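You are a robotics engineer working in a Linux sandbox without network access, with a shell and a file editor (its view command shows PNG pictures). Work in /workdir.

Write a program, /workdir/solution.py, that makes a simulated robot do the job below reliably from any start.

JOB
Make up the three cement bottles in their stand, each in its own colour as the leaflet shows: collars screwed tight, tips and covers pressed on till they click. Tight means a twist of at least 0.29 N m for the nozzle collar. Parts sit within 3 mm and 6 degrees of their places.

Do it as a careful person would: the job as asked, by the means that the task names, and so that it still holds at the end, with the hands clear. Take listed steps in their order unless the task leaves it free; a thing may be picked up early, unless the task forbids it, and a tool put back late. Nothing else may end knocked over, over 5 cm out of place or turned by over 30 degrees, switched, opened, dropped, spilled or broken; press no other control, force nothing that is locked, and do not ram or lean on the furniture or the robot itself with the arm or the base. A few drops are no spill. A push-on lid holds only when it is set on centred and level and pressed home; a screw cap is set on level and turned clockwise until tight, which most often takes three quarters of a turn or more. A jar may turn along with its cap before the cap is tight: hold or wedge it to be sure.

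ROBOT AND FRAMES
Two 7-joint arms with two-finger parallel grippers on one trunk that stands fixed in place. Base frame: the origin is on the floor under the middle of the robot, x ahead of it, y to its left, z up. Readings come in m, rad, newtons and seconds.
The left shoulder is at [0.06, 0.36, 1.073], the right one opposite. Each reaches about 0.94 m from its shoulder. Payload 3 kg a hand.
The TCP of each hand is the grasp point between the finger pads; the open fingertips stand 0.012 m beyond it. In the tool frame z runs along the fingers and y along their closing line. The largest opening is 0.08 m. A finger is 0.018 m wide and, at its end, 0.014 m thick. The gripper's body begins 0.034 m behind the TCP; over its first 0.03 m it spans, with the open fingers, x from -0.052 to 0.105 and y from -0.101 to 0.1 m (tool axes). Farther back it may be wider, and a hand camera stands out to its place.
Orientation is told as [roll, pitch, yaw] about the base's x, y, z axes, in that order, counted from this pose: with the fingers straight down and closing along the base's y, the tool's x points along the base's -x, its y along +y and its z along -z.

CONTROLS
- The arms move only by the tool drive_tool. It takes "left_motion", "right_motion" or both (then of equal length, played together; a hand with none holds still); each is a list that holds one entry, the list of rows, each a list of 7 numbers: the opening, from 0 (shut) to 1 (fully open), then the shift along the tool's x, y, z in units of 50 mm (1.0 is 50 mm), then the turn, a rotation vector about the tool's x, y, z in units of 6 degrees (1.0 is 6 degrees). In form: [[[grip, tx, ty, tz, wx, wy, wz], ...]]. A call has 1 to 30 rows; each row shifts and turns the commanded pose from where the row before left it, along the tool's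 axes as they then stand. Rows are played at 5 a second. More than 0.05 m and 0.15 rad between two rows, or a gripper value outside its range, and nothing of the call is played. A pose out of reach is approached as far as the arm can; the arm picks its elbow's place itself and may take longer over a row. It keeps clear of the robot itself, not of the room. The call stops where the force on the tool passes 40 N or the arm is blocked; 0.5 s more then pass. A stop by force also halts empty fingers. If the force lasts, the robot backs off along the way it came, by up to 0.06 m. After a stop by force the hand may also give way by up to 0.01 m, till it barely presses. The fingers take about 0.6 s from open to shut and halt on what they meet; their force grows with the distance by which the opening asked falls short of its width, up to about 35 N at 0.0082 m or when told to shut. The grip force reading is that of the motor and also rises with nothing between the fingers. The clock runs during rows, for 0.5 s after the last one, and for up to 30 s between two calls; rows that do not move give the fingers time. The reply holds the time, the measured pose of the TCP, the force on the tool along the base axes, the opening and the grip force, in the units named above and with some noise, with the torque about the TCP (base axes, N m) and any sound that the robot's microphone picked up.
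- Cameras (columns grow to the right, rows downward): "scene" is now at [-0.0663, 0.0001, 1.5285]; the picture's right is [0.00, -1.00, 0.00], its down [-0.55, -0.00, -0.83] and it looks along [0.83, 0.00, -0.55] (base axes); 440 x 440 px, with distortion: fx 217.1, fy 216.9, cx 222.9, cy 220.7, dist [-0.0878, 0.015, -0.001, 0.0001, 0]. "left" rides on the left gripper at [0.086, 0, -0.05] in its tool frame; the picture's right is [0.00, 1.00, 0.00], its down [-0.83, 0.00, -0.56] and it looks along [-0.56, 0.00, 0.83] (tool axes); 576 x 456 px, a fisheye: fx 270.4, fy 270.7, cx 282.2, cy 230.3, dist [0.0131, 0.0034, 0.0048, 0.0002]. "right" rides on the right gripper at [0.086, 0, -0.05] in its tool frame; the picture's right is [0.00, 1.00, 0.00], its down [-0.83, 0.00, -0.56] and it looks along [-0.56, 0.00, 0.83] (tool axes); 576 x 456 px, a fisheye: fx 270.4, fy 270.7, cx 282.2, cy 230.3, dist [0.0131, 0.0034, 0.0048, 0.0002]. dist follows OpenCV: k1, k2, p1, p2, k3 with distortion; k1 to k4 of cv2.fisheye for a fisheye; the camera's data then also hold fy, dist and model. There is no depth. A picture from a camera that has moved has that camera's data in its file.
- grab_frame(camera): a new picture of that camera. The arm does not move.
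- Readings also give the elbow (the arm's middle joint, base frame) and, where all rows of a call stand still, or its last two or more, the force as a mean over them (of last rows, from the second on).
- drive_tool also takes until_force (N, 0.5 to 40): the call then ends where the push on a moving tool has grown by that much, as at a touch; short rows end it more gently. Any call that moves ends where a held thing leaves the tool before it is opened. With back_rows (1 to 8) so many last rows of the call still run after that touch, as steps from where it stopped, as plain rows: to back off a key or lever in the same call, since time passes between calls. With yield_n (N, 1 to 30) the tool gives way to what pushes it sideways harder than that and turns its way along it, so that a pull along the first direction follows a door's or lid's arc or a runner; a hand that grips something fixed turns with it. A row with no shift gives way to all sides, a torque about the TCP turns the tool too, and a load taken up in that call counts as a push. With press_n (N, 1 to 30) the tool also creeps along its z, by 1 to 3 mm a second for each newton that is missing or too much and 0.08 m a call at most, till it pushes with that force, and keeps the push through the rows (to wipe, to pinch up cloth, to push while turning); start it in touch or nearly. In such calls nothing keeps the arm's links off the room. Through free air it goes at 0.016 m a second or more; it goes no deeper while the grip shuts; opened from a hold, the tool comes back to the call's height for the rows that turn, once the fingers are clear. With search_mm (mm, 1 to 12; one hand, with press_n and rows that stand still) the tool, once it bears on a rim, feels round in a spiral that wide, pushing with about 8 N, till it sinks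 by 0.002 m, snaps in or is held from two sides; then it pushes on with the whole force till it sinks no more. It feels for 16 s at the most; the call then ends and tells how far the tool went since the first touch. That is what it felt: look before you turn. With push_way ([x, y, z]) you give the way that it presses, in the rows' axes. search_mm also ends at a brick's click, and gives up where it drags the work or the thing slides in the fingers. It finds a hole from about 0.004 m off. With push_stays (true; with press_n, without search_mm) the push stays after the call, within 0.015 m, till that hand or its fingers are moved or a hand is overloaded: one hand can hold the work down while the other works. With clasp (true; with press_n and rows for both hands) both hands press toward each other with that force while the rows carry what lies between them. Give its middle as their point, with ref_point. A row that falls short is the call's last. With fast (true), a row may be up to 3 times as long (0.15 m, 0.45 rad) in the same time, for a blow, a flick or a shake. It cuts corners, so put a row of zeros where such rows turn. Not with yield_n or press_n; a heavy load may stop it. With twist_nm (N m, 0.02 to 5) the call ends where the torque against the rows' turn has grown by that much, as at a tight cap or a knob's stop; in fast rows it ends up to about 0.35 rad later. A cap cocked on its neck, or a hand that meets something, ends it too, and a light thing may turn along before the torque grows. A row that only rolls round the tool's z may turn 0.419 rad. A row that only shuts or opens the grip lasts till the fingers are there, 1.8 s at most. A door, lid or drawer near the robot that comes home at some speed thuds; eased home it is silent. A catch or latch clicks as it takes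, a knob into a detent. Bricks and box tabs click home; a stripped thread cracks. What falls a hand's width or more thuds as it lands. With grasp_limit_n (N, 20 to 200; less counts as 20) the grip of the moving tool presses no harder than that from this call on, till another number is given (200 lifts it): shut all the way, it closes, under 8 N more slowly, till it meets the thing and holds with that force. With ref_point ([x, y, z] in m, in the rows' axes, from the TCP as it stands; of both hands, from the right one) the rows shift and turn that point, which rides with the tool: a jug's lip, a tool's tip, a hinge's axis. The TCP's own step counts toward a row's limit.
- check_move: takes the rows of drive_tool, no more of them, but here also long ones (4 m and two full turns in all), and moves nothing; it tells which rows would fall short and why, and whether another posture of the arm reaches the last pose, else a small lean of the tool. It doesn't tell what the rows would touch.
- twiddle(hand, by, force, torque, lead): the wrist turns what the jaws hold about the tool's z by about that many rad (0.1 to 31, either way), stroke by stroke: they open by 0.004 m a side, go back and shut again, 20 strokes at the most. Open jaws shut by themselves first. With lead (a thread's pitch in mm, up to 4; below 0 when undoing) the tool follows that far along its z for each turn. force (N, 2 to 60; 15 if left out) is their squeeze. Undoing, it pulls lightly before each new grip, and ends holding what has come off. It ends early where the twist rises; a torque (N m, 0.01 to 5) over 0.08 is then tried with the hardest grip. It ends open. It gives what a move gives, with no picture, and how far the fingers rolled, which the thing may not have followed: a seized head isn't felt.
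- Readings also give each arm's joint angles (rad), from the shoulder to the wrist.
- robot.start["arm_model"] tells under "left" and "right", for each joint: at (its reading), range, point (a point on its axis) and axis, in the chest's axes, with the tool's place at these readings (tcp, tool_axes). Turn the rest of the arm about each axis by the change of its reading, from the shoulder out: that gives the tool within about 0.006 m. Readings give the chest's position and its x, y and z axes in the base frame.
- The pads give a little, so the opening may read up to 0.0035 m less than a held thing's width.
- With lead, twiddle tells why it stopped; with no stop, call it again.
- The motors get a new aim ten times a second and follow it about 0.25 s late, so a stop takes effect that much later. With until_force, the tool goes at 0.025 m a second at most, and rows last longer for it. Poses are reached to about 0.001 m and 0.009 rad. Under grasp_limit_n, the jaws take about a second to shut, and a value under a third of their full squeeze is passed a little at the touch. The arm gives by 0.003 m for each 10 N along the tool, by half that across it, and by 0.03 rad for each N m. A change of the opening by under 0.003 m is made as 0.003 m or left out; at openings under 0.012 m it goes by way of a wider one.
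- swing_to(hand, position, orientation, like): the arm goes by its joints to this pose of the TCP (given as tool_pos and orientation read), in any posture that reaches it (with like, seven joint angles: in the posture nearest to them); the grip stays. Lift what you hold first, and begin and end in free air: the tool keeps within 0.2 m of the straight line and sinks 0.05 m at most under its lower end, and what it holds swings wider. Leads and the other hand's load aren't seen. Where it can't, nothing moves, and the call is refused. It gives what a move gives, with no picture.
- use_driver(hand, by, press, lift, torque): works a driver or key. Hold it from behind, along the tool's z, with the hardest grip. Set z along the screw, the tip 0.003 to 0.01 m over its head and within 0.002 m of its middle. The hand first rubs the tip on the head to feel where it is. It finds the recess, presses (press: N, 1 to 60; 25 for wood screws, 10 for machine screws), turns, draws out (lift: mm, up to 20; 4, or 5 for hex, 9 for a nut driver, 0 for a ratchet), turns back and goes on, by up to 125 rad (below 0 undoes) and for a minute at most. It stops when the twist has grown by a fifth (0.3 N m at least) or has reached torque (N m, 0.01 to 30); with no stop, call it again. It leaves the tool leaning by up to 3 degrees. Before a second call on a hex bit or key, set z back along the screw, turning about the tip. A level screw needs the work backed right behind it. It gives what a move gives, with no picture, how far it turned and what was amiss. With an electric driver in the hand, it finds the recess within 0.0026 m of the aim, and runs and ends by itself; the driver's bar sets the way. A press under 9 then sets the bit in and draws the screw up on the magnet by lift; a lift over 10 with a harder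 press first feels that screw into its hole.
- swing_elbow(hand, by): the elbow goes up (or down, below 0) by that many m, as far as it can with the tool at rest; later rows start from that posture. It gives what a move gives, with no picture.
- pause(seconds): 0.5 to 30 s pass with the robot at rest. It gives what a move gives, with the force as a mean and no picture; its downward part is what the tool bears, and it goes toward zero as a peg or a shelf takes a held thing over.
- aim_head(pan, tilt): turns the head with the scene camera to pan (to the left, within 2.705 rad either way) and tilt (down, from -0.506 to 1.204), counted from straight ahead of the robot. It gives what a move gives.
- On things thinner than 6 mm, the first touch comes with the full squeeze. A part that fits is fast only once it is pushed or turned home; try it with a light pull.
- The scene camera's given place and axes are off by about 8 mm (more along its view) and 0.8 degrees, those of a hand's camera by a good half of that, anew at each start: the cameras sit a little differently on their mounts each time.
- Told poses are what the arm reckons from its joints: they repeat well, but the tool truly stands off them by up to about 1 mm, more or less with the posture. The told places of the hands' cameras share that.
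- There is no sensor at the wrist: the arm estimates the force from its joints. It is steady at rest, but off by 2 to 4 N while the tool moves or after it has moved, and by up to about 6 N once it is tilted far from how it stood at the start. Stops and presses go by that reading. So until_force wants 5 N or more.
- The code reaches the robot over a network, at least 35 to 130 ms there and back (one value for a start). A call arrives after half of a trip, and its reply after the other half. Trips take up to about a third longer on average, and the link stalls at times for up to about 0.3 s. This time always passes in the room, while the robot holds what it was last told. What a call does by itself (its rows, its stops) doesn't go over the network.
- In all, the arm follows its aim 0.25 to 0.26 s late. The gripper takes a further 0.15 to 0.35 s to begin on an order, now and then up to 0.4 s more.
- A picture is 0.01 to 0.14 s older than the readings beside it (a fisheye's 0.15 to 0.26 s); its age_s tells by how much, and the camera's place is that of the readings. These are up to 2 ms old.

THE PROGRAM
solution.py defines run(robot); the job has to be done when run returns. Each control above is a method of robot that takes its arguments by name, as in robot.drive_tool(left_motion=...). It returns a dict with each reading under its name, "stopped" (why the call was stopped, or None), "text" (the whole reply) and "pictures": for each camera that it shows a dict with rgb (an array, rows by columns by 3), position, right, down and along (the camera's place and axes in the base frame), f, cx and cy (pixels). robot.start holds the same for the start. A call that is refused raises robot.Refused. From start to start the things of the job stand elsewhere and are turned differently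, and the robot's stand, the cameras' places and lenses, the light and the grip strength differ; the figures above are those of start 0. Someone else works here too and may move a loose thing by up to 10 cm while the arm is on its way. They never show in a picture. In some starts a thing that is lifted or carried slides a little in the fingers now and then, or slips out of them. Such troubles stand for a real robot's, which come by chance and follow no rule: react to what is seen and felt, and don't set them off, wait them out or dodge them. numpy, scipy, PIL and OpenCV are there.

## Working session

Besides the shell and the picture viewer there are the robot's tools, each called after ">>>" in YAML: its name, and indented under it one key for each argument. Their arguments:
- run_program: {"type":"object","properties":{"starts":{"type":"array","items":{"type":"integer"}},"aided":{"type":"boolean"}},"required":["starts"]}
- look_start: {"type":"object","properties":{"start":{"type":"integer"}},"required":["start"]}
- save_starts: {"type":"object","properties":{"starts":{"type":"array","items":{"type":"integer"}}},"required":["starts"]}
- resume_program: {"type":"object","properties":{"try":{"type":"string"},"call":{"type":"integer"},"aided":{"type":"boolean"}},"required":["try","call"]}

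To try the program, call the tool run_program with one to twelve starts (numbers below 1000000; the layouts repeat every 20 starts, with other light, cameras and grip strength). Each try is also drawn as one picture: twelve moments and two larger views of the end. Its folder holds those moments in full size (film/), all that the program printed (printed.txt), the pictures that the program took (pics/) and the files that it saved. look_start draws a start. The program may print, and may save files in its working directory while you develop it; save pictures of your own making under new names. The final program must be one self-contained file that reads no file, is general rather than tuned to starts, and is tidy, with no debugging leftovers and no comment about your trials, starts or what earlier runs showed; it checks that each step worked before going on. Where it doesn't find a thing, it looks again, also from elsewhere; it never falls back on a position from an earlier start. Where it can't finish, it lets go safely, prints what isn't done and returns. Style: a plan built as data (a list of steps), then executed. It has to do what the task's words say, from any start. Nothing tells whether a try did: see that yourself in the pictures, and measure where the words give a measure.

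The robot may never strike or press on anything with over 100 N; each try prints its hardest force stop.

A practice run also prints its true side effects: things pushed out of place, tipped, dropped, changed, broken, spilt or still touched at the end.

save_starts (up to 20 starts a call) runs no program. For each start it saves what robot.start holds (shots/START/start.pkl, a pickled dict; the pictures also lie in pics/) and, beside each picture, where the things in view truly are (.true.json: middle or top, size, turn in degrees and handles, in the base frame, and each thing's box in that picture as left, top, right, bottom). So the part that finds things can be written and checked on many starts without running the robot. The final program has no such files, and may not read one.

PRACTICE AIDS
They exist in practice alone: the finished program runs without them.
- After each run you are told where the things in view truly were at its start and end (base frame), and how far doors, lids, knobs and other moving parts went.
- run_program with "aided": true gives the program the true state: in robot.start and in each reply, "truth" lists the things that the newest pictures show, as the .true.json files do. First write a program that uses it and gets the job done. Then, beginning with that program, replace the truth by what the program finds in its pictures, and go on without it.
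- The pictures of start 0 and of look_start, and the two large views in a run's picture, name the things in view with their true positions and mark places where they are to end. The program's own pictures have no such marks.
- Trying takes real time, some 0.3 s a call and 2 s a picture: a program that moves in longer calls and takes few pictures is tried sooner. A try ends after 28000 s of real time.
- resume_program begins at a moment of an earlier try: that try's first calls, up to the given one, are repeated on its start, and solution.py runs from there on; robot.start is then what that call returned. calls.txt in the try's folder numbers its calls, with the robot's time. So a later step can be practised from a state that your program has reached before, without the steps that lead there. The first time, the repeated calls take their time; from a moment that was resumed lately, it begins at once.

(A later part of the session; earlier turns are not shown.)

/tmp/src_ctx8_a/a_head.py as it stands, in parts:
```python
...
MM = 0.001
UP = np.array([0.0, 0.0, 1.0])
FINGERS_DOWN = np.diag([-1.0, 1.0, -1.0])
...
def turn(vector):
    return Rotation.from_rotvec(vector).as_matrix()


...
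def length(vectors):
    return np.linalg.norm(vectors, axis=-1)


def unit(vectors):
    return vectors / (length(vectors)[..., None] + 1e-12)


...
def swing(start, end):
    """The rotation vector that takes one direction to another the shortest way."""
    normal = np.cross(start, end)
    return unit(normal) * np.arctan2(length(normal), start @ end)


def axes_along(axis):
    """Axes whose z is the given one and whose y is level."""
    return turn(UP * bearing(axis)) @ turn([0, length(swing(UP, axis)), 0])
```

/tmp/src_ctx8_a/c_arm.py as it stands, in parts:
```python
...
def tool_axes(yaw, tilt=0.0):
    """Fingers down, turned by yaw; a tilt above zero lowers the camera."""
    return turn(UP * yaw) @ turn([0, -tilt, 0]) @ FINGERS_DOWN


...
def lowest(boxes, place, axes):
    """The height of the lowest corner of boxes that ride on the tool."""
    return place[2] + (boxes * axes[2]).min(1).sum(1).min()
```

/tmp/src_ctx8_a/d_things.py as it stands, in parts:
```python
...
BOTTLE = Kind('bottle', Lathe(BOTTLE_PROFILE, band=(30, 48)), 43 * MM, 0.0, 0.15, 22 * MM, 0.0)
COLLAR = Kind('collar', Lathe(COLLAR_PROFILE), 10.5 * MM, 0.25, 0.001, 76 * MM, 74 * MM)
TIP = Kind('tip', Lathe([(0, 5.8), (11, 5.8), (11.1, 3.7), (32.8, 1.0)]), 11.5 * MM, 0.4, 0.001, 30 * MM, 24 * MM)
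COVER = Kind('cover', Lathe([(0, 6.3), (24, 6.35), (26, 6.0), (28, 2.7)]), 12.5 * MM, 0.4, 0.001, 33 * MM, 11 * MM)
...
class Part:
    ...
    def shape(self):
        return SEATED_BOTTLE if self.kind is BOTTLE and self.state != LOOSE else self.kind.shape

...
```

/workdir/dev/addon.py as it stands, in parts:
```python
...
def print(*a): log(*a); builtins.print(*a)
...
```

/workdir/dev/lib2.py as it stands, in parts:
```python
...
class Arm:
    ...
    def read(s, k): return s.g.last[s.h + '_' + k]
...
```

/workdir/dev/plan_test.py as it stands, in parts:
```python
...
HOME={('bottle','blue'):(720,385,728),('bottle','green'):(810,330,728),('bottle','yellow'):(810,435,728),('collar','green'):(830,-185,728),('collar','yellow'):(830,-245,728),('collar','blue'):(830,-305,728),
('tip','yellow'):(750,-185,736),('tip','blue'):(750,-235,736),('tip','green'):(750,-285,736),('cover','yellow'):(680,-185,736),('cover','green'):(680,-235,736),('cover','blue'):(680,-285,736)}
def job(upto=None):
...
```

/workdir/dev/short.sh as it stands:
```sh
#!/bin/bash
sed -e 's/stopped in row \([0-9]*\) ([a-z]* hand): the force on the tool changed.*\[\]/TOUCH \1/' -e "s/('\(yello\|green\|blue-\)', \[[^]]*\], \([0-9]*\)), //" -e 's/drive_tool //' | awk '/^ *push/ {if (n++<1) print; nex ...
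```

```bash
cd /workdir; grep -v -e 'found' -e CYCLE runs/044_start24/log.txt | dev/short.sh | sed -n '/== .*drop/,$p' | head -90; ls runs/044_start24
```

```text
== #535 t=667 real 797 cpu 22: drop
   grasp green tip right cost 0.19 yaw 75 lean 23 cam -0.39 bend 0.45 open 32 askew 0.00 cpu 0.5
   #551 green tip ok [ 750.7 -285.   736.4] moved 1.8 m 0.90 sh 0.85 err [ 0.4 -0.5  0.8] tilt 1.9/0 yaw -90.0
   grasp green tip right cost 0.19 yaw 90 lean 23 cam -0.39 bend 0.61 open 32 askew 0.02 cpu 0.4
DROP green tip
== #576 t=716 real 848 cpu 24: recover
   #589 search cpu 0.4
   #597 examine green tip True [659.7 -43.3 733.9] dir 111 err [ 0.7 -0.3 -0.1] tilt 90.0/90 yaw -159.0
   grasp green tip left cost 4.25 yaw -69 lean 24 cam -0.40 bend 0.22 open 32 askew 0.00 cpu 0.1
   #627 TOUCH 13
   #627 release green tip at [641.   50.5 746.3] yaw -30 lean 0 w 10.7 bend 0.59 q [0.6, 0.8, -0.2, 1.7, 0.2, 0.6, -0.2] err [-0.6  1.3 -0.5] tilt 66.1/67 yaw -62.0
   #639 search cpu 0.5
   #657 examine green tip True [630.9  54.2 735.1] dir 157 err [-0.1 -0.8  1.1] tilt 90.0/90 yaw -117.0
   grasp green tip right cost 3.49 yaw -23 lean 24 cam -0.40 bend 0.37 open 32 askew 0.00 cpu 0.1
   #680 TOUCH 12
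   #680 release green tip at [639.3  58.1 747.7] yaw 30 lean 0 w 10.5 bend 0.74 q [0.5, 1.0, 0.2, 1.4, -0.2, 0.7, 0.2] err [ 1.3 -0.3  1.5] tilt 66.6/67 yaw -6.0
   #698 search cpu 0.3
   #708 examine green tip True [628.7  53.7 734.8] dir -146 err [-0.3  1.7  0.8] tilt 90.0/90 yaw -61.0
   grasp green tip left cost 3.61 yaw 34 lean 24 cam -0.40 bend 0.27 open 32 askew 0.00 cpu 0.2
   #733 TOUCH 12
   #733 release green tip at [639.9  50.8 747.3] yaw -30 lean 0 w 10.5 bend 0.58 q [0.5, 0.8, 0.0, 1.7, -0.1, 0.6, 0.0] err [1.1 0.1 0.1] tilt 67.1/68 yaw -63.0
   #745 search cpu 0.3
   #760 examine green tip True [631.8  57.  732.7] dir 146 err [ 1.8  1.  -1.3] tilt 90.0/90 yaw -122.0
   grasp green tip right cost 3.48 yaw -34 lean 24 cam -0.40 bend 0.48 open 32 askew 0.00 cpu 0.1
   #776 TOUCH 4
   #793 TOUCH 13
   #793 release green tip at [630.4  60.9 743.4] yaw 120 lean 53 w 10.7 bend 0.68 q [0.9, 1.2, -0.1, 1.0, -0.8, 1.4, -0.8] err [ 1.3 -1.6 -1.3] tilt 13.1/13 yaw 104.0
   #812 search cpu 0.2
   grasp green tip right cost 0.16 yaw -30 lean 23 cam -0.39 bend 0.44 open 32 askew 0.00 cpu 1.1
   #827 green tip ok [633.1  55.8 728.2] moved 2.5 m 0.97 sh 1.00 err [ 0.1 -0.2  0.6] tilt 0.2/0 yaw 105.0
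   grasp green tip right cost 0.16 yaw -30 lean 23 cam -0.39 bend 0.45 open 32 askew 0.00 cpu 1.2
RECOVERED
== #839 t=1050 real 1222 cpu 40: drop
DROP green tip
== #849 t=1062 real 1239 cpu 40: recover
   #865 search cpu 0.3
   #880 examine green tip True [662.1  40.4 734.6] dir 113 err [ 0.1 -0.6  0.6] tilt 90.0/93 yaw -159.0
   grasp green tip right cost 0.75 yaw 30 lean 0 cam 0.00 bend 0.76 open 40 askew 0.99 cpu 1.2
   #895 TOUCH 11
   #895 release green tip at [634.1  53.4 741.2] yaw 60 lean 0 w 32.1 bend 0.71 q [0.7, 1.0, -0.1, 1.5, 0.1, 0.7, -0.5] err [0.5 0.1 0.9] tilt 89.7/91 yaw -124.0
   #912 search cpu 0.2
   #929 examine green tip True [637.8  57.3 733.7] dir 144 err [ 0.8  0.3 -0.3] tilt 90.0/90 yaw -127.0
   grasp green tip right cost 3.48 yaw -36 lean 24 cam -0.40 bend 0.51 open 32 askew 0.00 cpu 0.1
   #959 TOUCH 13
   #959 release green tip at [639.6  57.2 747.5] yaw 30 lean 0 w 10.5 bend 0.74 q [0.6, 1.0, 0.1, 1.4, -0.1, 0.7, 0.1] err [ 0.6 -0.2 -0.1] tilt 66.4/66 yaw -5.0
   #977 search cpu 0.5
   #985 examine green tip True [628.9  51.5 733.5] dir -149 err [-0.1  0.5 -0.5] tilt 90.0/90 yaw -59.0
   grasp green tip left cost 3.63 yaw 31 lean 24 cam -0.40 bend 0.24 open 32 askew 0.00 cpu 0.2
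   #1000 TOUCH 4
   #1013 TOUCH 12
   #1013 release green tip at [640.7  50.5 746.8] yaw -30 lean 1 w 10.5 bend 0.58 q [0.5, 0.8, 0.0, 1.7, -0.0, 0.6, 0.0] err [-0.5  1.  -0.3] tilt 67.0/67 yaw -65.0
   #1025 search cpu 0.4
   #1042 examine green tip True [631.9  55.5 733.3] dir 154 err [ 0.9  0.5 -0.7] tilt 90.0/90 yaw -117.0
   grasp green tip right cost 3.47 yaw -26 lean 24 cam -0.40 bend 0.40 open 32 askew 0.00 cpu 0.2
   #1056 TOUCH 4
   #1069 TOUCH 13
   #1069 release green tip at [631.1  60.6 744.1] yaw 120 lean 53 w 10.5 bend 0.68 q [0.9, 1.2, -0.1, 1.0, -0.8, 1.3, -0.9] err [ 1.3 -0.5 -0.1] tilt 12.9/13 yaw 105.0
   #1090 search cpu 0.4
   grasp green tip right cost 0.16 yaw -30 lean 23 cam -0.39 bend 0.44 open 32 askew 0.00 cpu 1.7
   #1107 green tip ok [634.8  54.8 727.8] moved 2.6 m 0.97 sh 0.99 err [ 0.8 -0.1  0.2] tilt 0.5/0 yaw 103.0
   grasp green tip right cost 0.16 yaw -30 lean 23 cam -0.39 bend 0.45 open 32 askew 0.00 cpu 1.7
RECOVERED
== #1123 t=1410 real 1646 cpu 59: drop
DROP green tip
== #1135 t=1426 real 1674 cpu 59: recover
   #1148 search cpu 0.3
   #1156 examine green tip True [655.6 -46.6 734.1] dir 133 err [0.6 0.4 0.1] tilt 90.0/93 yaw -139.0
   grasp green tip right cost 3.49 yaw -47 lean 24 cam -0.40 bend 0.45 open 32 askew 0.00 cpu 0.1
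   #1184 release green tip at [640.6  58.2 745.3] yaw 30 lean 0 w 10.7 bend 0.73 q [0.6, 1.0, 0.1, 1.4, -0.1, 0.7, 0.2] err [ 1.5  0.7 -1.2] tilt 67.2/71 yaw -28.0
   #1203 search cpu 0.2
   #1213 examine green tip True [628.2  56.8 733.9] dir -150 err [-0.8  0.8 -0.1] tilt 90.0/90 yaw 120.0
   grasp green tip left cost 3.65 yaw 30 lean 24 cam -0.40 bend 0.22 open 32 askew 0.00 cpu 0.1
   #1246 TOUCH 13
   #1246 release green tip at [631.7  49.2 743.8] yaw -120 lean 53 w 10.5 bend 0.49 q [0.8, 1.0, -0.2, 1.5, -0.9, 1.1, -0.7] err [ 0.4  0.4 -0.3] tilt 13.1/13 yaw -105.0
   #1262 search cpu 0.2
   grasp green tip right cost 0.16 yaw -30 lean 23 cam -0.39 bend 0.44 open 32 askew 0.00 cpu 1.1
   #1276 green tip ok [635.1  54.2 728.3] moved 2.4 m 0.97 sh 0.99 err [0.3 0.1 0.7] tilt 0.5/0 yaw -102.0
   grasp green tip right cost 0.16 yaw -30 lean 23 cam -0.39 bend 0.45 open 32 askew 0.00 cpu 1.0
RECOVERED
== #1285 t=1610 real 1867 cpu 67: drop
DROP green tip
== #1296 t=1623 real 1896 cpu 67: recover
   #1309 search cpu 0.3
   #1318 examine green tip True [658.9 -15.  732.5] dir 132 err [ 0.9 -0.   0.5] tilt 90.0/102 yaw 30.0
   grasp green tip right cost 0.63 yaw 45 lean 0 cam 0.00 bend 0.67 open 40 askew 1.00 cpu 1.6
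   #1330 TOUCH 4
   #1340 TOUCH 7
   #1340 release green tip at [634.6  54.5 757. ] yaw 60 lean 0 w 14.7 bend 0.73 q [0.6, 0.9, 0.0, 1.5, -0.0, 0.7, -0.4] err [ 8.1 -3.7  7.4] tilt 90.7/132 yaw 24.0
   #1360 search cpu 0.3
   #1376 examine green tip True [628.3  57.3 734.2] dir 148 err [0.3 0.3 0.2] tilt 90.0/93 yaw 56.0
calls.txt
film
film.png
log.txt
pics
printed.txt
solution.py
states.pkl
trace.txt
views.pkl
```

```bash
cd /workdir; cat src/b_vision.py
```

```text
# ---------------------------------------------------------------- shapes

# tint: log(R/G) and log(B/G) of the plastic; faintest: the share of it that still counts (the board is a pale green).
Colour = namedtuple('Colour', 'tint faintest')
COLOURS = {'blue': Colour((-0.92, 0.46), 0.27), 'green': Colour((-0.97, -0.47), 0.425), 'yellow': Colour((0.16, -1.25), 0.3)}


def along(corners, spacing):
    """Points spread over a chain of straight lines, and the lines' directions there."""
    points, ways = [], []
    for a, b in zip(corners[:-1], corners[1:]):
        count = max(1, int(length(b - a) / spacing))
        points.append(a + (b - a) * ((np.arange(count) + 0.5) / count)[:, None])
        ways.append(np.tile(unit(b - a), (count, 1)))
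    return np.vstack(points), np.vstack(ways)


def circle(radius, height, spacing):
    """Points round a level circle, and the outward directions there."""
    count = int(2 * np.pi * radius / spacing) + 1
    angle = np.arange(count) * 2 * np.pi / count
    outward = np.c_[np.cos(angle), np.sin(angle), np.zeros(count)]
    return outward * radius + height * UP, outward


def across(points, ways, outward, eye):
    """Directions that cross an edge squarely as the eye sees it, pointing outward."""
    normals = unit(np.cross(ways, points - eye))
    return normals * np.where(np.sum(normals * outward, 1) < 0, -1.0, 1.0)[:, None]


class Lathe:
    """A round part: (height, radius) pairs from its foot up, its coloured heights and its hidden depth, in mm."""

    def __init__(self, profile, band=None, sunk=-1):
        self.heights, self.radii = np.array(profile, float).T * MM
        self.sunk = sunk * MM
        self.height, self.radius = self.heights[-1], self.radii.max()
        self.band = None if band is None else np.array(band) * MM
        self.spacing = self.radius / 10
        levels = np.union1d(self.heights, [] if band is None else self.band)
        angle = np.arange(20) * np.pi / 10
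        round_trip = np.c_[np.cos(angle), np.sin(angle), np.zeros(20)]
        self.rings = np.array([round_trip * self.radius_at(height) + height * UP for height in levels])
        self.painted = [band is None or self.band[0] <= height < self.band[1] for height in levels[:-1]]
        self.surface = np.vstack([circle(self.radius_at(height), height, 6 * MM)[0]
                                  for height in np.linspace(0, self.height, int(self.height / (6 * MM)) + 2)])

    def radius_at(self, height):
        return np.interp(height, self.heights, self.radii)

    def holds(self, points):
        height = points[..., 2]
        within = np.hypot(points[..., 0], points[..., 1]) < self.radius_at(height)
        return within & (height > 0) & (height < self.height)

    def outline(self, eye):
        """Edge points as seen from the eye, the directions across them, and which bound the colour."""
        far = length(eye[:2])
        pieces = []
        for height, radius in zip(self.heights, self.radii):
            points, outward = circle(radius, height, self.spacing)
            pieces.append((points, np.cross(UP, outward), outward))
        for h0, h1, r0, r1 in zip(self.heights[:-1], self.heights[1:], self.radii[:-1], self.radii[1:]):
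            cosine = (r0 + (r1 - r0) / (h1 - h0) * (eye[2] - h0)) / far
            for angle in bearing(eye) + np.array([-1, 1]) * np.arccos(cosine) if abs(cosine) < 1 else ():
                outward = np.array([np.cos(angle), np.sin(angle), 0.0])
                points, ways = along([outward * r0 + h0 * UP, outward * r1 + h1 * UP], self.spacing)
                pieces.append((points, ways, np.tile(outward, (len(points), 1))))
        points, ways, outward = (np.vstack(column) for column in zip(*pieces))
        normals = across(points, ways, outward, eye)
        depths = np.linspace(-1, 1, 161)[:, None] ** 3 * np.hypot(self.height, 2 * self.radius)
        sights = depths * unit(points - eye)[:, None]
        hit = [self.holds((points + side * normals * 0.15 * MM)[:, None] + sights).any(1) for side in (1, -1)]
        keep = (hit[0] != hit[1]) & (points[:, 2] > self.sunk)
        points, normals = points[keep], np.where(hit[0][:, None], -normals, normals)[keep]
        if self.band is None:
            return points, normals, np.ones(len(points), bool)
        coloured = (points[:, 2] > self.band[0]) & (points[:, 2] < self.band[1])
        for height, side in zip(self.band, (-UP, UP)):
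            ring, outward = circle(self.radius, height, self.spacing)
            front = np.sum(unit(eye - ring) * outward, 1) > 0.2
            points = np.vstack([points, ring[front]])
            normals = np.vstack([normals, across(ring, np.cross(UP, outward), side, eye)[front]])
            coloured = np.r_[coloured, np.ones(front.sum(), bool)]
        return points, normals, coloured


class StandShape:
    """The stand, with its origin in the middle of its top, x to the back and y along the pockets."""
    HALF = np.array([34.0, 112.0]) * MM
    HEIGHT, POCKET, PITCH, DEPTH = 28 * MM, 21.75 * MM, 75 * MM, 22 * MM

    def __init__(self, empty_pockets):
        self.empty_pockets = empty_pockets
        corners = np.c_[self.HALF * [(1, 1), (1, -1), (-1, -1), (-1, 1), (1, 1)], np.zeros(5)]
        self.edge, self.ways = along(corners, 4 * MM)
        self.rings, self.painted = np.array([self.edge - 4 * MM * UP, self.edge]), [True]

    def outline(self, eye):
        pieces = [(self.edge, self.ways, np.cross(UP, self.ways))]
        for place in self.empty_pockets:
            rim, outward = circle(self.POCKET, 0.0, 2 * MM)
            pieces.append((rim + [0, place * self.PITCH, 0], np.cross(UP, outward), -outward))
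        points, ways, outward = (np.vstack(column) for column in zip(*pieces))
        return points, across(points, ways, outward, eye), np.zeros(len(points), bool)


class PadShape:
    """The black pad of one open finger as its own hand's camera sees it, in the tool frame."""
    CHAINS = ([(6, -1.0, 11.7), (6, 9.0, 11.8)], [(9, 9.15, 8.0), (9, 9.2, -4.5)], [(8, 8.4, -5.2), (-8, 8.4, -5.2)],
              [(-9, 7.5, -5.25), (-9, 0.5, -5.2)], [(-9, 0.1, -4.5), (-9, 0.1, 0.0)],
              [(-9, -0.2, 7.0), (-6, -0.2, 11.0), (-3, -0.2, 12.0)])

    def __init__(self, side):
        self.scale = np.array([1, side, 1]) * MM

    def outline(self, eye):
        chains = [along((np.array(chain) + [0, 40, 0]) * self.scale, 0.7 * MM) for chain in self.CHAINS]
        points, ways = (np.vstack(column) for column in zip(*chains))
        return points, across(points, ways, points - [0, 44, 3] * self.scale, eye), np.ones(len(points), bool)


# ---------------------------------------------------------------- seeing

# shown: share of a part's coloured area that shows its colour; overlap: the same, less what shows outside it.
Match = namedtuple('Match', 'shown overlap middle')


class View:
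    """One picture of a hand's fisheye camera, and where it was taken from."""
    GLINT = cv2.getStructuringElement(cv2.MORPH_ELLIPSE, (7, 7))

    def __init__(self, picture, origin, axes):
        self.origin, self.axes = origin, axes
        self.focus = np.array([picture['f'], picture['fy']])
        self.centre = np.array([picture['cx'], picture['cy']])
        self.dist = np.array(picture['dist'])
        self.rgb = cv2.GaussianBlur(picture['rgb'].astype(np.float32), (0, 0), 0.6)
        logs = np.log(self.rgb + 6)
        chroma = logs[..., [0, 2]] - logs[..., 1:2]
        usable = chroma[::3, ::3][((self.rgb.min(2) > 40) & (self.rgb.max(2) < 245))[::3, ::3]]
        white = np.array([0.02, -0.07])
        for spread in (0.22, 0.15, 0.12):
            white = np.median(usable[length(usable - white) < spread], 0)
        self.paint = {}
        for name, (tint, faintest) in COLOURS.items():
            share = (chroma - white) @ tint / np.dot(tint, tint)
            stray = np.abs((chroma - white) @ [tint[1], -tint[0]]) / np.dot(tint, tint)
            paint = np.clip(4 * (share - faintest), 0, 1) * np.clip(3 - 6 * stray / share.clip(0.1), 0, 1)
            self.paint[name] = cv2.morphologyEx(paint.astype(np.float32), cv2.MORPH_CLOSE, self.GLINT)
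        self.paint['black'] = -logs.mean(2)
        self.paint['grey'] = np.clip(2 - length(chroma - white) / 0.1, 0, 1).astype(np.float32) * (self.rgb.max(2) > 25)

    def stretch(self, angle):
        return 1 + sum(k * angle ** (2 * n + 2) for n, k in enumerate(self.dist))

    def project(self, points):
        local = (points - self.origin) @ self.axes
        aside = np.hypot(local[..., 0], local[..., 1]) + 1e-12
        angle = np.arctan2(aside, local[..., 2])
        return self.centre + self.focus * local[..., :2] * (angle * self.stretch(angle) / aside)[..., None]

    def ray(self, pixel):
        offset = (pixel - self.centre) / self.focus
        angle = bent = length(offset) + 1e-12
        for _ in range(5):
            angle = bent / self.stretch(angle)
        return self.axes @ np.r_[np.sin(angle) * offset / bent, np.cos(angle)]

    def patches(self, colour):
        """The middles of the patches of a colour."""
        _, _, stats, middles = cv2.connectedComponentsWithStats((self.paint[colour] > 0.5).astype(np.uint8))
        return middles[1:][stats[1:, cv2.CC_STAT_AREA] >= 30]

    def match(self, shape, colour, place, axes):
        """How a part in that pose would agree with the colour seen there."""
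        rings = place + shape.rings @ axes.T
        pixels = self.project(rings)
        low = np.maximum(pixels.min((0, 1)).astype(int) - 5, 0)
        high = np.maximum(pixels.max((0, 1)).astype(int) + 6, 0)
        seen = self.paint[colour][low[1]:high[1], low[0]:high[0]]
        mask = np.zeros(seen.shape, np.uint8)
        for k in np.argsort(-length((rings[1:] + rings[:-1]).mean(1) / 2 - self.origin)) if seen.size else ():
            hull = cv2.convexHull(((pixels[k:k + 2] - low) * 16).reshape(-1, 2).astype(np.int32))
            cv2.fillConvexPoly(mask, hull, int(shape.painted[k]), shift=4)
        if not mask.any():
            return Match(0.0, 0.0, pixels.mean((0, 1)))
        seen = cv2.dilate(seen, cv2.getStructuringElement(cv2.MORPH_CROSS, (3, 3)))
        common = np.minimum(seen, mask).sum()
        return Match(common / mask.sum(), common / np.maximum(seen, mask).sum(), low + np.argwhere(mask).mean(0)[::-1])

    def frames(self, point):
        """Whether a point lies near by and well inside the picture."""
        return length(point - self.origin) < 0.3 and (np.abs(self.project(point) - self.centre) < (210, 190)).all()

    @staticmethod
    def sample(image, pixels):
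        return cv2.remap(image, pixels.astype(np.float32), None, cv2.INTER_LINEAR, borderMode=cv2.BORDER_REPLICATE)

    def lines(self, points, normals):
        """Pixels of edge points, the directions across them in the picture, and metres per pixel that way."""
        pixels = self.project(points)
        step = (self.project(points + normals * 0.1 * MM) - pixels) / (0.1 * MM)
        return pixels, unit(step), 1 / length(step)

    def rough_offsets(self, points, normals, coloured, colour, reach):
        """How far each edge point is off along its normal when the outline slides as a whole, in m."""
        pixels, ways, scale = self.lines(points, normals)
        limit = int(np.clip(reach / np.median(scale), 2, 40))
        shifts = np.mgrid[-limit:limit + 1, -limit:limit + 1].reshape(2, -1).T
        spots, step = pixels[:, None] + shifts, 1.5 * ways[:, None]
        change = self.sample(self.rgb, spots - step) - self.sample(self.rgb, spots + step)
        score = np.minimum(length(change) / 80, 0.5)
        if coloured.any():
            paint = self.paint[colour]
            score[coloured] = (self.sample(paint, spots - step) - self.sample(paint, spots + step))[coloured]
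        best = shifts[np.argmax(score.mean(0) - 0.03 * np.sum(shifts ** 2, 1) / limit ** 2)]
        return ways @ best * scale, scale, np.ones(len(points))

    def edge_offsets(self, points, normals, coloured, colour, reach):
        """How far the nearest fitting edge lies from each point along its normal, in m, and how clear it is."""
        pixels, ways, scale = self.lines(points, normals)
        steps = np.arange(-reach - 1.5, reach + 1.6, 0.5)
        spots = pixels[:, None] + steps[:, None] * ways[:, None]
        sideways = (ways @ [[0, 1], [-1, 0]])[:, None]
        tones = sum(self.sample(self.rgb, spots + side * sideways) for side in (-1, 0, 1)) / 3
        slope = length(tones[:, 2:] - tones[:, :-2])[:, 1:-1]
        score = slope[:, 1:-1] * (slope[:, 1:-1] >= np.maximum(slope[:, 2:], slope[:, :-2]))
        if coloured.any():
            paint = self.sample(self.paint[colour], spots)
            score[coloured] *= np.clip(2 * (paint[:, :-6] - paint[:, 6:]), 0, 1)[coloured]
        best = np.argmax(np.sqrt(score) * (1 - 0.6 * (steps[3:-3] / reach) ** 2), axis=1)
        rows = np.arange(len(points))
        before, peak, after = (slope[rows, best + k] for k in range(3))
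        fine = np.clip((before - after) / (4 * np.minimum(before - 2 * peak + after, -1e-6)), -0.25, 0.25)
        shown = (np.abs(pixels - self.centre) < np.array(self.rgb.shape[1::-1]) / 2 - 8).all(1)
        return (steps[3:-3][best] + fine) * scale, scale, np.clip(score[rows, best] / 6 - 0.4, 0, 1) * shown


def fit(views, shapes, colour, place, axes, doubt, frame=np.eye(3), reach=10 * MM):
    """Move shapes, as one body, till their outlines lie on the edges in the views.

    doubt tells how far the given pose may be off: three shifts and three turns along the frame's axes.
    Returns the place, the axes and the share of the outline that lies on edges.
    """
    state, stiffness = np.zeros(7), np.diag(1 / np.r_[doubt, 0.4] ** 2)
    for search, tolerance in ((None, 1e3), (None, 1e3), (4, 2), (3, 1.2), (2, 0.8), (2, 0.6), (2, 0.6)):
        now, lean = place + frame @ state[:3], turn(frame @ state[3:6]) @ axes
        rows, misses, weights = [], [], []
        for view, shape in product(views, shapes):
            points, normals, coloured = shape.outline((view.origin - now) @ lean)
            levers, normals = points @ lean.T, normals @ lean.T
            if search is None:
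                offsets, scale, clear = view.rough_offsets(now + levers, normals, coloured, colour, reach)
            else:
                offsets, scale, clear = view.edge_offsets(now + levers, normals, coloured, colour, search)
            slopes = np.c_[normals @ frame, np.cross(levers, normals) @ frame] / scale[:, None]
            rows.append(np.c_[slopes, np.ones(len(points))] * (np.arange(7) < (7 if search else 3)))
            misses.append(offsets / scale - state[6])
            weights.append(clear)
        rows, misses, weights = np.vstack(rows), np.concatenate(misses), np.concatenate(weights)
        step = np.zeros(7)
        for _ in range(4):
            trust = weights / (1 + ((misses - rows @ step) / tolerance) ** 2) ** 2
            step = np.linalg.solve(rows.T * trust @ rows + stiffness, rows.T * trust @ misses - stiffness @ state)
        state += step
        reach = 2 * MM
    matched = np.mean((np.abs(misses - rows @ step) < 0.8) & (weights > 0.3))
    return place + frame @ state[:3], turn(frame @ state[3:6]) @ axes, matched


def meet(views, pixels):
    """The point nearest to the rays through one pixel of each view, and how far it lies from them."""
    rays = [view.ray(pixel) for view, pixel in zip(views, pixels)]
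    flats = [np.eye(3) - np.outer(ray, ray) for ray in rays]
    point = np.linalg.solve(sum(flats) + 1e-9 * np.eye(3), sum(flat @ view.origin for flat, view in zip(flats, views)))
    return point, max(length(flat @ (point - view.origin)) for flat, view in zip(flats, views))


def spots(views, colour):
    """The places ahead of the cameras where all the views show a patch of the colour."""
    meetings = (meet(views, pixels) for pixels in product(*(view.patches(colour) for view in views)))
    return [point for point, miss in meetings if miss < 4 * MM and 0.03 < (point - views[0].origin) @ views[0].axes[:, 2] < 0.5]


def lay_on(views, shape, colour, spot, axes):
    """Centre a shape with these axes on the patch of colour at a spot; returns how well they overlap, and its place."""
    place = spot - axes @ shape.rings.mean((0, 1))
    place = place + spot - meet(views, [view.match(shape, colour, place, axes).middle for view in views])[0]
    return np.mean([view.match(shape, colour, place, axes).overlap for view in views]), place


def painted(views, colour, points):
    """The share of the points that show the colour."""
    return np.mean([view.sample(view.paint[colour], view.project(points)[None]) for view in views])
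```

```bash
cd /workdir; grep -n -i 'stopped\|refus\|short' runs/044_start*/log.txt | grep -v 'the force on the tool changed' | cut -c1-260; echo; grep -n 'passed\|over the' runs/044_start25/trace.txt | head
```

```text
runs/044_start20/log.txt:182:   #1085 drive_tool stopped in row 2 (right hand): the force on the tool passed its limit at 44 N (the reading ['stops so far: 1, the hardest at 44 N']
runs/044_start20/log.txt:183:drop: the right hand was stopped: stopped in row 2 (right hand): the force on the tool passed its limit at 44 N (the readings are from after the stop); the commanded pose is now the measured one
runs/044_start21/log.txt:138:drop: drive_tool was refused: row 1 steps farther than a row can; nothing moved
runs/044_start21/log.txt:143:drop: the right hand fell 19 mm short of its aim
runs/044_start22/log.txt:116:drop: the right hand fell 30 mm short of its aim
runs/044_start22/log.txt:121:drop: drive_tool was refused: row 1 steps farther than a row can; nothing moved
runs/044_start22/log.txt:126:drop: drive_tool was refused: row 1 steps farther than a row can; nothing moved
runs/044_start22/log.txt:133:recover: drive_tool was refused: row 1 steps farther than a row can; nothing moved
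runs/044_start23/log.txt:168:drop: the right hand fell 61 mm short of its aim
runs/044_start25/log.txt:117:drop: the right hand fell 49 mm short of its aim
runs/044_start25/log.txt:135:   #701 drive_tool stopped in row 1 (right hand): the force on the tool passed its limit at 40 N (the reading ['stops so far: 1, the hardest at 40 N']
runs/044_start25/log.txt:136:recover: the right hand was stopped: stopped in row 1 (right hand): the force on the tool passed its limit at 40 N (the readings are from after the stop); the commanded pose is now the measured one
runs/044_start25/log.txt:162:drop: the right hand fell 14 mm short of its aim

625:#701 t 860.7  right rows 1 at [633, 54, 744] yaw -30 lean [-11, -20] w 11.0 q [0.81, 0.94, -0.16, 1.58, -0.48, 0.55, 1.65] elbow [0.28, -0.15, 1.2] F [ 0.9 -0.4 -0.3] stopped in row 1 (right hand): the force on the tool passed its limit 
```

```bash
cd /workdir; cat > /tmp/rise.py <<'E'
exec(open('/workdir/dev/plan_test.py').read().split("if __name__=='__main__':\n    for k in HOME")[0])
j=job(); h=j.right
for kind in (TIP,COVER,COLLAR,BOTTLE):
  for g in (11.5,12.5,13.5):
    for tilt in (-1.0,-1.08,-1.16):
        height=max(kind.grip,g*MM)
        axis=tool_axes(0,tilt).T@UP
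        boxes=h.boxes(0.03,False)
        lean=swing(FINGERS_DOWN@axis,UP)
        fr=axes_along(np.array([1.,0,0]))
        best=None
        for yaw in j.YAWS:
            axes=fr@turn(UP*yaw)@turn(lean)@FINGERS_DOWN
            if best is None or axes[2,2]<best[2,2]: best=axes
        axes=best; foot=UP*kind.shape.radius
        place=foot-axes@(h.PAD-axis*height)
        r1=max(0,1.2*MM-lowest(boxes,place,axes)); place=place+r1*UP
        gf=(foot-place)@axes
        l2=lean-unit(lean)*np.clip(length(lean)-j.STEEPEST,0,j.SLANT)
        a2=turn(l2)@FINGERS_DOWN; p2=-a2@gf
        print(kind.name,g,tilt,'pick rise %.1f put rise %.1f slant %.0f'%(r1/MM,(1.2*MM-lowest(boxes,p2,a2))/MM,np.degrees(length(lean)-length(l2))))
E
python3 /tmp/rise.py
```

```text
tip 11.5 -1.0 pick rise 16.4 put rise 1.0 slant 4
tip 11.5 -1.08 pick rise 6.7 put rise 1.2 slant 9
tip 11.5 -1.16 pick rise 6.3 put rise 1.0 slant 13
tip 12.5 -1.0 pick rise 16.4 put rise -0.0 slant 4
tip 12.5 -1.08 pick rise 6.7 put rise 0.2 slant 9
tip 12.5 -1.16 pick rise 6.3 put rise -0.0 slant 13
tip 13.5 -1.0 pick rise 16.4 put rise -1.0 slant 4
tip 13.5 -1.08 pick rise 6.7 put rise -0.8 slant 9
tip 13.5 -1.16 pick rise 6.3 put rise -1.0 slant 13
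cover 11.5 -1.0 pick rise 15.8 put rise 0.0 slant 4
cover 11.5 -1.08 pick rise 6.2 put rise 0.3 slant 9
cover 11.5 -1.16 pick rise 5.8 put rise 0.1 slant 13
cover 12.5 -1.0 pick rise 15.8 put rise 0.0 slant 4
cover 12.5 -1.08 pick rise 6.2 put rise 0.3 slant 9
cover 12.5 -1.16 pick rise 5.8 put rise 0.1 slant 13
cover 13.5 -1.0 pick rise 15.8 put rise -1.0 slant 4
cover 13.5 -1.08 pick rise 6.2 put rise -0.7 slant 9
cover 13.5 -1.16 pick rise 5.8 put rise -0.9 slant 13
collar 11.5 -1.0 pick rise 9.2 put rise 1.5 slant 4
collar 11.5 -1.08 pick rise 0.0 put rise 2.2 slant 9
collar 11.5 -1.16 pick rise 0.0 put rise 2.4 slant 13
collar 12.5 -1.0 pick rise 9.2 put rise 0.5 slant 4
collar 12.5 -1.08 pick rise 0.0 put rise 1.2 slant 9
collar 12.5 -1.16 pick rise 0.0 put rise 1.4 slant 13
collar 13.5 -1.0 pick rise 9.2 put rise -0.5 slant 4
collar 13.5 -1.08 pick rise 0.0 put rise 0.2 slant 9
collar 13.5 -1.16 pick rise 0.0 put rise 0.4 slant 13
bottle 11.5 -1.0 pick rise 1.2 put rise -29.4 slant 4
bottle 11.5 -1.08 pick rise 0.0 put rise -28.9 slant 9
bottle 11.5 -1.16 pick rise 0.0 put rise -28.3 slant 13
bottle 12.5 -1.0 pick rise 1.2 put rise -29.4 slant 4
bottle 12.5 -1.08 pick rise 0.0 put rise -28.9 slant 9
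bottle 12.5 -1.16 pick rise 0.0 put rise -28.3 slant 13
bottle 13.5 -1.0 pick rise 1.2 put rise -29.4 slant 4
bottle 13.5 -1.08 pick rise 0.0 put rise -28.9 slant 9
bottle 13.5 -1.16 pick rise 0.0 put rise -28.3 slant 13
```

```bash
cd /workdir; grep -n -E '^#(60[0-9]|61[0-9]|62[0-7]|66[0-9]|67[0-9]) ' runs/044_start24/trace.txt | cut -c1-175; echo; grep -E '^#(69[0-9]|70[0-4]) ' runs/044_start25/trace.txt | cut -c1-220; sed -n 125,140p runs/044_start25/log.txt | cut -c1-220
```

```text
536:#600 t 744.8  right rows 4 at [549, -297, 967] yaw 6 lean [0, 0] w 79.8 q [0.47, -0.02, -0.34, 2.39, -0.01, 0.77, 0.03] elbow [0.14, -0.35, 1.39] F [0.6 0.4 1. ] 
537:#601 t 745.8  right rows 2 at [519, -354, 966] yaw -0 lean [0, 0] w 79.8 q [0.4, -0.12, -0.39, 2.5, -0.06, 0.75, 0.06] elbow [0.11, -0.37, 1.4] F [-0.4  0.9 -0.7] 
538:#602 t 747.0  left rows 1 at [520, 465, 968] yaw -0 lean [0, 0] w 32.3 q [0.16, -0.09, -0.39, 2.46, -0.05, 0.76, -0.19] elbow [0.11, 0.38, 1.39] F [-1.6  1.7  1.6] 
539:#603 t 748.4  left rows 4 at [556, 332, 968] yaw -19 lean [-5, -2] w 32.3 q [0.3, -0.03, -0.26, 2.4, 0.13, 0.72, -0.39] elbow [0.14, 0.36, 1.39] F [-2.4  2.2  1.7] 
540:#604 t 749.8  left rows 4 at [592, 201, 968] yaw -37 lean [-11, -4] w 32.3 q [0.39, 0.11, -0.13, 2.26, 0.3, 0.67, -0.61] elbow [0.17, 0.33, 1.38] F [-1.4  2.   0.7] 
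541:#605 t 751.1  left rows 4 at [627, 68, 967] yaw -55 lean [-17, -7] w 32.3 q [0.5, 0.29, -0.06, 2.03, 0.41, 0.61, -0.83] elbow [0.21, 0.28, 1.35] F [-1.   1.5 -0.7] 
542:#606 t 752.3  left rows 3 at [654, -31, 967] yaw -69 lean [-22, -9] w 32.3 q [0.52, 0.47, 0.04, 1.8, 0.41, 0.59, -0.96] elbow [0.25, 0.25, 1.32] F [-2.   1.3  0.1] 
543:#607 t 754.9  left rows 10 at [655, -30, 785] yaw -69 lean [-22, -8] w 32.3 q [0.46, 0.82, 0.14, 1.73, 0.52, 0.31, -1.15] elbow [0.31, 0.22, 1.23] F [-0.2  1.   0.8] 
544:#608 t 755.9  left rows 2 at [656, -34, 776] yaw -69 lean [-22, -8] w 32.3 q [0.47, 0.84, 0.14, 1.71, 0.52, 0.3, -1.14] elbow [0.31, 0.22, 1.22] F [-1.6  0.8  0.7] 
545:#611 t 759.5  left rows 9 at [661, -47, 746] yaw -69 lean [-22, -9] w 32.3 q [0.48, 0.94, 0.13, 1.62, 0.5, 0.29, -1.12] elbow [0.32, 0.21, 1.19] F [-2.3  1.4  2.5] 
546:#612 t 760.9  left rows 4 at [661, -47, 743] yaw -69 lean [-22, -9] w 32.3 q [0.48, 0.95, 0.13, 1.62, 0.5, 0.29, -1.12] elbow [0.32, 0.21, 1.19] F [-1.8  1.1  3.8] 
547:#613 t 761.7  left rows 1 at [661, -47, 744] yaw -69 lean [-22, -9] w 32.3 q [0.48, 0.94, 0.13, 1.62, 0.5, 0.29, -1.12] elbow [0.32, 0.21, 1.19] F [-2.8  1.9  1.1] 
548:#614 t 762.5  left rows 1 at [661, -47, 744] yaw -69 lean [-22, -9] w 32.3 q [0.48, 0.94, 0.13, 1.62, 0.5, 0.28, -1.12] elbow [0.32, 0.21, 1.19] F [-2.8  1.9  1. ] 
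549:#615 t 763.3  left rows 1 at [660, -47, 743] yaw -69 lean [-22, -8] w 32.3 q [0.48, 0.94, 0.14, 1.62, 0.5, 0.29, -1.13] elbow [0.32, 0.21, 1.19] F [-0.7  0.9  2. ] 
550:#616 t 764.0  left rows 1 at [660, -45, 743] yaw -69 lean [-22, -8] w 32.3 q [0.48, 0.94, 0.14, 1.63, 0.5, 0.28, -1.12] elbow [0.32, 0.21, 1.19] F [-1.5  2.8  1.3] 
551:#617 t 764.8  left rows 1 at [662, -47, 743] yaw -69 lean [-22, -8] w 32.3 q [0.47, 0.95, 0.15, 1.62, 0.5, 0.28, -1.14] elbow [0.32, 0.21, 1.19] F [-0.9  2.4  1.4] 
552:#618 t 766.0  left rows 1 at [661, -46, 743] yaw -69 lean [-22, -8] w 10.7 q [0.47, 0.95, 0.15, 1.62, 0.5, 0.28, -1.14] elbow [0.32, 0.21, 1.19] F [-2.   0.   1.3] 
553:#619 t 767.8  left rows 6 at [661, -47, 773] yaw -69 lean [-22, -8] w 10.7 q [0.48, 0.88, 0.14, 1.66, 0.49, 0.31, -1.11] elbow [0.32, 0.21, 1.21] F [-1.  -0.5  1.2] 
554:#620 t 769.1  left rows 3 at [661, -47, 813] yaw -69 lean [-22, -8] w 10.7 q [0.48, 0.79, 0.12, 1.7, 0.48, 0.36, -1.08] elbow [0.3, 0.22, 1.24] F [-1.6  1.2 -0.7] 
555:#621 t 770.3 [0.73, 0.79, -0.15, 1.67, 0.83, 0.45, -1.29] left rows 0 at [661, -48, 813] yaw -69 lean [-22, -8] w 10.7 q [0.7, 0.79, -0.12, 1.66, 0.78, 0.45, -1.25] elbow 
556:#622 t 771.7  left rows 4 at [653, -3, 813] yaw -52 lean [-13, -5] w 10.7 q [0.82, 0.76, -0.31, 1.73, 0.66, 0.57, -0.84] elbow [0.26, 0.17, 1.25] F [-1.8  0.4  1. ] 
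557:#623 t 773.1  left rows 4 at [643, 40, 814] yaw -35 lean [-3, -1] w 10.7 q [0.94, 0.76, -0.48, 1.75, 0.55, 0.72, -0.45] elbow [0.25, 0.16, 1.25] F [-0.9  0.6  1. ] 
558:#624 t 774.5 [0.64, 0.68, -0.15, 1.78, 0.2, 0.64, -0.25] left rows 0 at [644, 41, 814] yaw -35 lean [-3, -1] w 10.7 q [0.63, 0.7, -0.15, 1.77, 0.21, 0.65, -0.24] elbow [0.
559:#625 t 775.2  left rows 1 at [641, 50, 813] yaw -30 lean [0, 0] w 10.7 q [0.66, 0.7, -0.19, 1.77, 0.19, 0.7, -0.15] elbow [0.28, 0.21, 1.26] F [-1.7 -0.2  1.5] 
560:#626 t 776.6  left rows 3 at [640, 50, 766] yaw -30 lean [0, 0] w 10.7 q [0.65, 0.79, -0.17, 1.74, 0.2, 0.62, -0.16] elbow [0.29, 0.2, 1.24] F [-0.7  1.4  1.1] 
561:#627 t 779.8  left rows 13 at [641, 50, 746] yaw -30 lean [0, 0] w 10.7 q [0.64, 0.84, -0.16, 1.72, 0.2, 0.6, -0.16] elbow [0.3, 0.2, 1.22] F [-0.3  1.3  3. ] stopped in r
586:#660 t 823.4  right rows 4 at [613, 62, 788] yaw 23 lean [-4, -11] w 32.5 q [0.96, 0.83, -0.31, 1.67, 0.08, 0.58, 0.28] elbow [0.25, -0.14, 1.23] F [ 1.7 -1.3  1.1] 
587:#661 t 824.8  right rows 4 at [616, 61, 787] yaw -0 lean [-7, -16] w 32.5 q [1.1, 0.88, -0.46, 1.69, 0.13, 0.52, 0.71] elbow [0.22, -0.12, 1.22] F [ 0.5 -0.6  0.2] 
588:#662 t 826.2 [0.81, 0.8, -0.15, 1.69, -0.34, 0.54, 1.0] right rows 0 at [616, 61, 787] yaw -0 lean [-7, -16] w 32.5 q [0.81, 0.81, -0.15, 1.68, -0.32, 0.55, 0.98] elbow [0
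589:#663 t 827.6  right rows 4 at [617, 60, 786] yaw -23 lean [-9, -22] w 32.5 q [0.99, 0.84, -0.34, 1.71, -0.3, 0.47, 1.44] elbow [0.24, -0.14, 1.23] F [ 1.8 -0.8 -0.1] 
590:#664 t 828.6  right rows 2 at [621, 58, 777] yaw -23 lean [-9, -22] w 32.5 q [0.98, 0.86, -0.34, 1.7, -0.3, 0.46, 1.44] elbow [0.24, -0.13, 1.22] F [-1.5  1.4  1. ] 
591:#667 t 832.4  right rows 9 at [633, 53, 746] yaw -23 lean [-9, -22] w 32.5 q [0.94, 0.94, -0.32, 1.63, -0.28, 0.44, 1.42] elbow [0.26, -0.13, 1.19] F [ 0.1 -0.1 -0.4] 
592:#668 t 833.8  right rows 4 at [633, 53, 743] yaw -23 lean [-9, -22] w 32.5 q [0.94, 0.95, -0.32, 1.63, -0.28, 0.44, 1.43] elbow [0.26, -0.13, 1.19] F [ 0.  -1.3  2.3] 
593:#669 t 834.5  right rows 1 at [633, 53, 743] yaw -23 lean [-9, -22] w 32.5 q [0.94, 0.95, -0.32, 1.63, -0.28, 0.44, 1.43] elbow [0.26, -0.13, 1.19] F [ 0.2 -1.3  1.9] 
594:#670 t 835.3  right rows 1 at [634, 53, 744] yaw -23 lean [-9, -22] w 32.5 q [0.94, 0.95, -0.32, 1.63, -0.28, 0.44, 1.42] elbow [0.26, -0.13, 1.19] F [ 0.2 -0.1  1.2] 
595:#671 t 836.1  right rows 1 at [634, 53, 743] yaw -23 lean [-9, -22] w 32.5 q [0.94, 0.95, -0.32, 1.62, -0.28, 0.44, 1.42] elbow [0.26, -0.13, 1.19] F [-0.3 -0.7  1.2] 
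596:#672 t 836.9  right rows 1 at [634, 52, 743] yaw -23 lean [-9, -22] w 32.5 q [0.94, 0.95, -0.32, 1.63, -0.28, 0.44, 1.42] elbow [0.26, -0.13, 1.19] F [ 0.5 -1.7  0.6] 
597:#673 t 837.7  right rows 1 at [634, 52, 744] yaw -23 lean [-9, -22] w 32.5 q [0.94, 0.95, -0.32, 1.63, -0.28, 0.44, 1.42] elbow [0.26, -0.13, 1.19] F [ 0.5 -1.7  0.7] 
598:#674 t 838.8  right rows 1 at [633, 52, 744] yaw -23 lean [-9, -22] w 10.5 q [0.94, 0.95, -0.32, 1.63, -0.28, 0.44, 1.43] elbow [0.26, -0.13, 1.19] F [ 0.7  0.  -0.2] 
599:#675 t 840.6  right rows 6 at [634, 53, 774] yaw -23 lean [-9, -22] w 10.5 q [0.95, 0.88, -0.32, 1.66, -0.28, 0.48, 1.41] elbow [0.25, -0.14, 1.21] F [-0.4  1.2 -0.2] 
600:#676 t 842.1  right rows 4 at [636, 55, 774] yaw -4 lean [-6, -14] w 10.5 q [0.76, 0.87, -0.12, 1.61, -0.27, 0.56, 0.97] elbow [0.28, -0.17, 1.22] F [ 0.8 -0.4  0. ] 
601:#677 t 843.5  right rows 4 at [637, 57, 774] yaw 15 lean [-2, -6] w 10.5 q [0.58, 0.89, 0.06, 1.53, -0.24, 0.67, 0.54] elbow [0.3, -0.19, 1.21] F [0.3 0.  0.9] 
602:#678 t 844.6  right rows 3 at [639, 59, 774] yaw 30 lean [0, 0] w 10.5 q [0.48, 0.92, 0.18, 1.46, -0.21, 0.77, 0.21] elbow [0.32, -0.21, 1.2] F [ 2.6 -0.5  0.6] 
603:#679 t 845.4  right rows 1 at [639, 59, 766] yaw 30 lean [0, 0] w 10.5 q [0.48, 0.94, 0.18, 1.45, -0.21, 0.76, 0.22] elbow [0.32, -0.21, 1.19] F [0.7 1.3 1.9] 

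#690 t 850.3  right rows 1 at [622, 61, 775] yaw -30 lean [-12, -20] w 31.6 q [0.82, 0.86, -0.16, 1.63, -0.48, 0.59, 1.65] elbow [0.27, -0.15, 1.22] F [-0.3  0.5 -0.4] 
#691 t 851.1  right rows 1 at [622, 62, 776] yaw -30 lean [-11, -20] w 31.6 q [0.83, 0.86, -0.16, 1.63, -0.49, 0.58, 1.65] elbow [0.27, -0.15, 1.22] F [ 0.4  0.8 -0.3] 
#692 t 851.9  right rows 1 at [622, 62, 775] yaw -30 lean [-11, -20] w 31.6 q [0.83, 0.86, -0.16, 1.63, -0.49, 0.58, 1.65] elbow [0.27, -0.15, 1.22] F [ 0.2  0.8 -0.3] 
#695 t 855.5  right rows 9 at [633, 54, 744] yaw -30 lean [-12, -20] w 31.6 q [0.81, 0.94, -0.16, 1.57, -0.48, 0.56, 1.64] elbow [0.28, -0.15, 1.2] F [-0.1  0.  -0.9] 
#696 t 856.3  right rows 1 at [633, 54, 743] yaw -30 lean [-12, -20] w 31.6 q [0.81, 0.94, -0.16, 1.57, -0.48, 0.56, 1.64] elbow [0.28, -0.15, 1.19] F [ 0.4  1.1 -0.3] 
#697 t 857.1  right rows 1 at [633, 55, 743] yaw -30 lean [-12, -20] w 31.6 q [0.81, 0.94, -0.16, 1.57, -0.48, 0.56, 1.64] elbow [0.28, -0.15, 1.19] F [ 0.5  1.3 -0.8] 
#698 t 857.8  right rows 1 at [634, 54, 743] yaw -30 lean [-11, -20] w 31.6 q [0.8, 0.94, -0.16, 1.57, -0.48, 0.55, 1.64] elbow [0.28, -0.15, 1.19] F [ 0.1  0.4 -1.2] 
#699 t 858.6  right rows 1 at [633, 55, 744] yaw -30 lean [-12, -20] w 31.6 q [0.81, 0.94, -0.17, 1.57, -0.48, 0.56, 1.65] elbow [0.28, -0.15, 1.19] F [-0.2 -0.3 -0.7] 
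#700 t 859.4  right rows 1 at [633, 54, 743] yaw -30 lean [-11, -20] w 31.6 q [0.81, 0.94, -0.17, 1.58, -0.48, 0.55, 1.65] elbow [0.28, -0.15, 1.19] F [-0.5  0.3 -0.4] 
#701 t 860.7  right rows 1 at [633, 54, 744] yaw -30 lean [-11, -20] w 11.0 q [0.81, 0.94, -0.16, 1.58, -0.48, 0.55, 1.65] elbow [0.28, -0.15, 1.2] F [ 0.9 -0.4 -0.3] stopped in row 1 (right hand): the force on the tool 
#702 t 862.3  right rows 5 at [633, 54, 779] yaw -30 lean [-11, -20] w 11.0 q [0.81, 0.86, -0.16, 1.62, -0.48, 0.58, 1.62] elbow [0.27, -0.16, 1.22] F [ 0.6  0.1 -0.3] 
#703 t 863.4  right rows 2 at [633, 54, 815] yaw -30 lean [-11, -20] w 11.0 q [0.81, 0.78, -0.16, 1.65, -0.46, 0.62, 1.6] elbow [0.26, -0.17, 1.24] F [ 1.2 -0.4 -1.9] 
#704 t 864.8  right rows 4 at [637, 50, 815] yaw -5 lean [-14, -22] w 11.0 q [0.78, 0.79, -0.12, 1.63, -0.59, 0.67, 1.24] elbow [0.27, -0.17, 1.24] F [-0.2  1.  -1. ] 
      found green tip [663.7 -83.6 732.8] iou 0.73 err [-0.8 -2.  -1.2] tilt 90.0/90 yaw -142.0
   #618 examine green tip True [652.4 -71.3 733.3] dir 127 err [ 0.4 -0.3 -0.7] tilt 90.0/90 yaw -142.0
   grasp green tip right cost 3.64 yaw -53 lean 28 cam -0.47 bend 0.44 open 32 askew 0.00 cpu 0.2
   #649 drive_tool stopped in row 12 (right hand): the force on the tool changed by as much as was asked; the []
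   #649 release green tip at [631.   60.6 743.1] yaw 120 lean 53 w 10.7 bend 0.66 q [0.9, 1.2, -0.0, 1.0, -0.9, 1.4, -0.8] err [ 0.2 -0.3 -0.2] tilt 8.5/9 yaw 105.0
   #671 search cpu 0.2
      found green tip [636.4  53.8 726.2] iou 0.86 err [ 1.4 -0.2 -1.4] tilt 0.0/0 yaw 105.0
   grasp green tip right cost 0.16 yaw -30 lean 23 cam -0.39 bend 0.44 open 32 askew 0.00 cpu 1.1
   #686 green tip ok [634.8  53.8 727.4] moved 2.0 m 0.97 sh 0.99 err [-0.2 -0.1 -0.2] tilt 0.2/0 yaw 105.0
   grasp green tip right cost 0.16 yaw -30 lean 23 cam -0.39 bend 0.44 open 32 askew 0.00 cpu 1.2
   #701 drive_tool stopped in row 1 (right hand): the force on the tool passed its limit at 40 N (the reading ['stops so far: 1, the hardest at 40 N']
recover: the right hand was stopped: stopped in row 1 (right hand): the force on the tool passed its limit at 40 N (the readings are from after the stop); the commanded pose is now the measured one
== #701 t=861 real 1035 cpu 32: back off
== #702 t=862 real 1037 cpu 32: recover
RECOVERED
== #702 t=862 real 1037 cpu 32: drop
```

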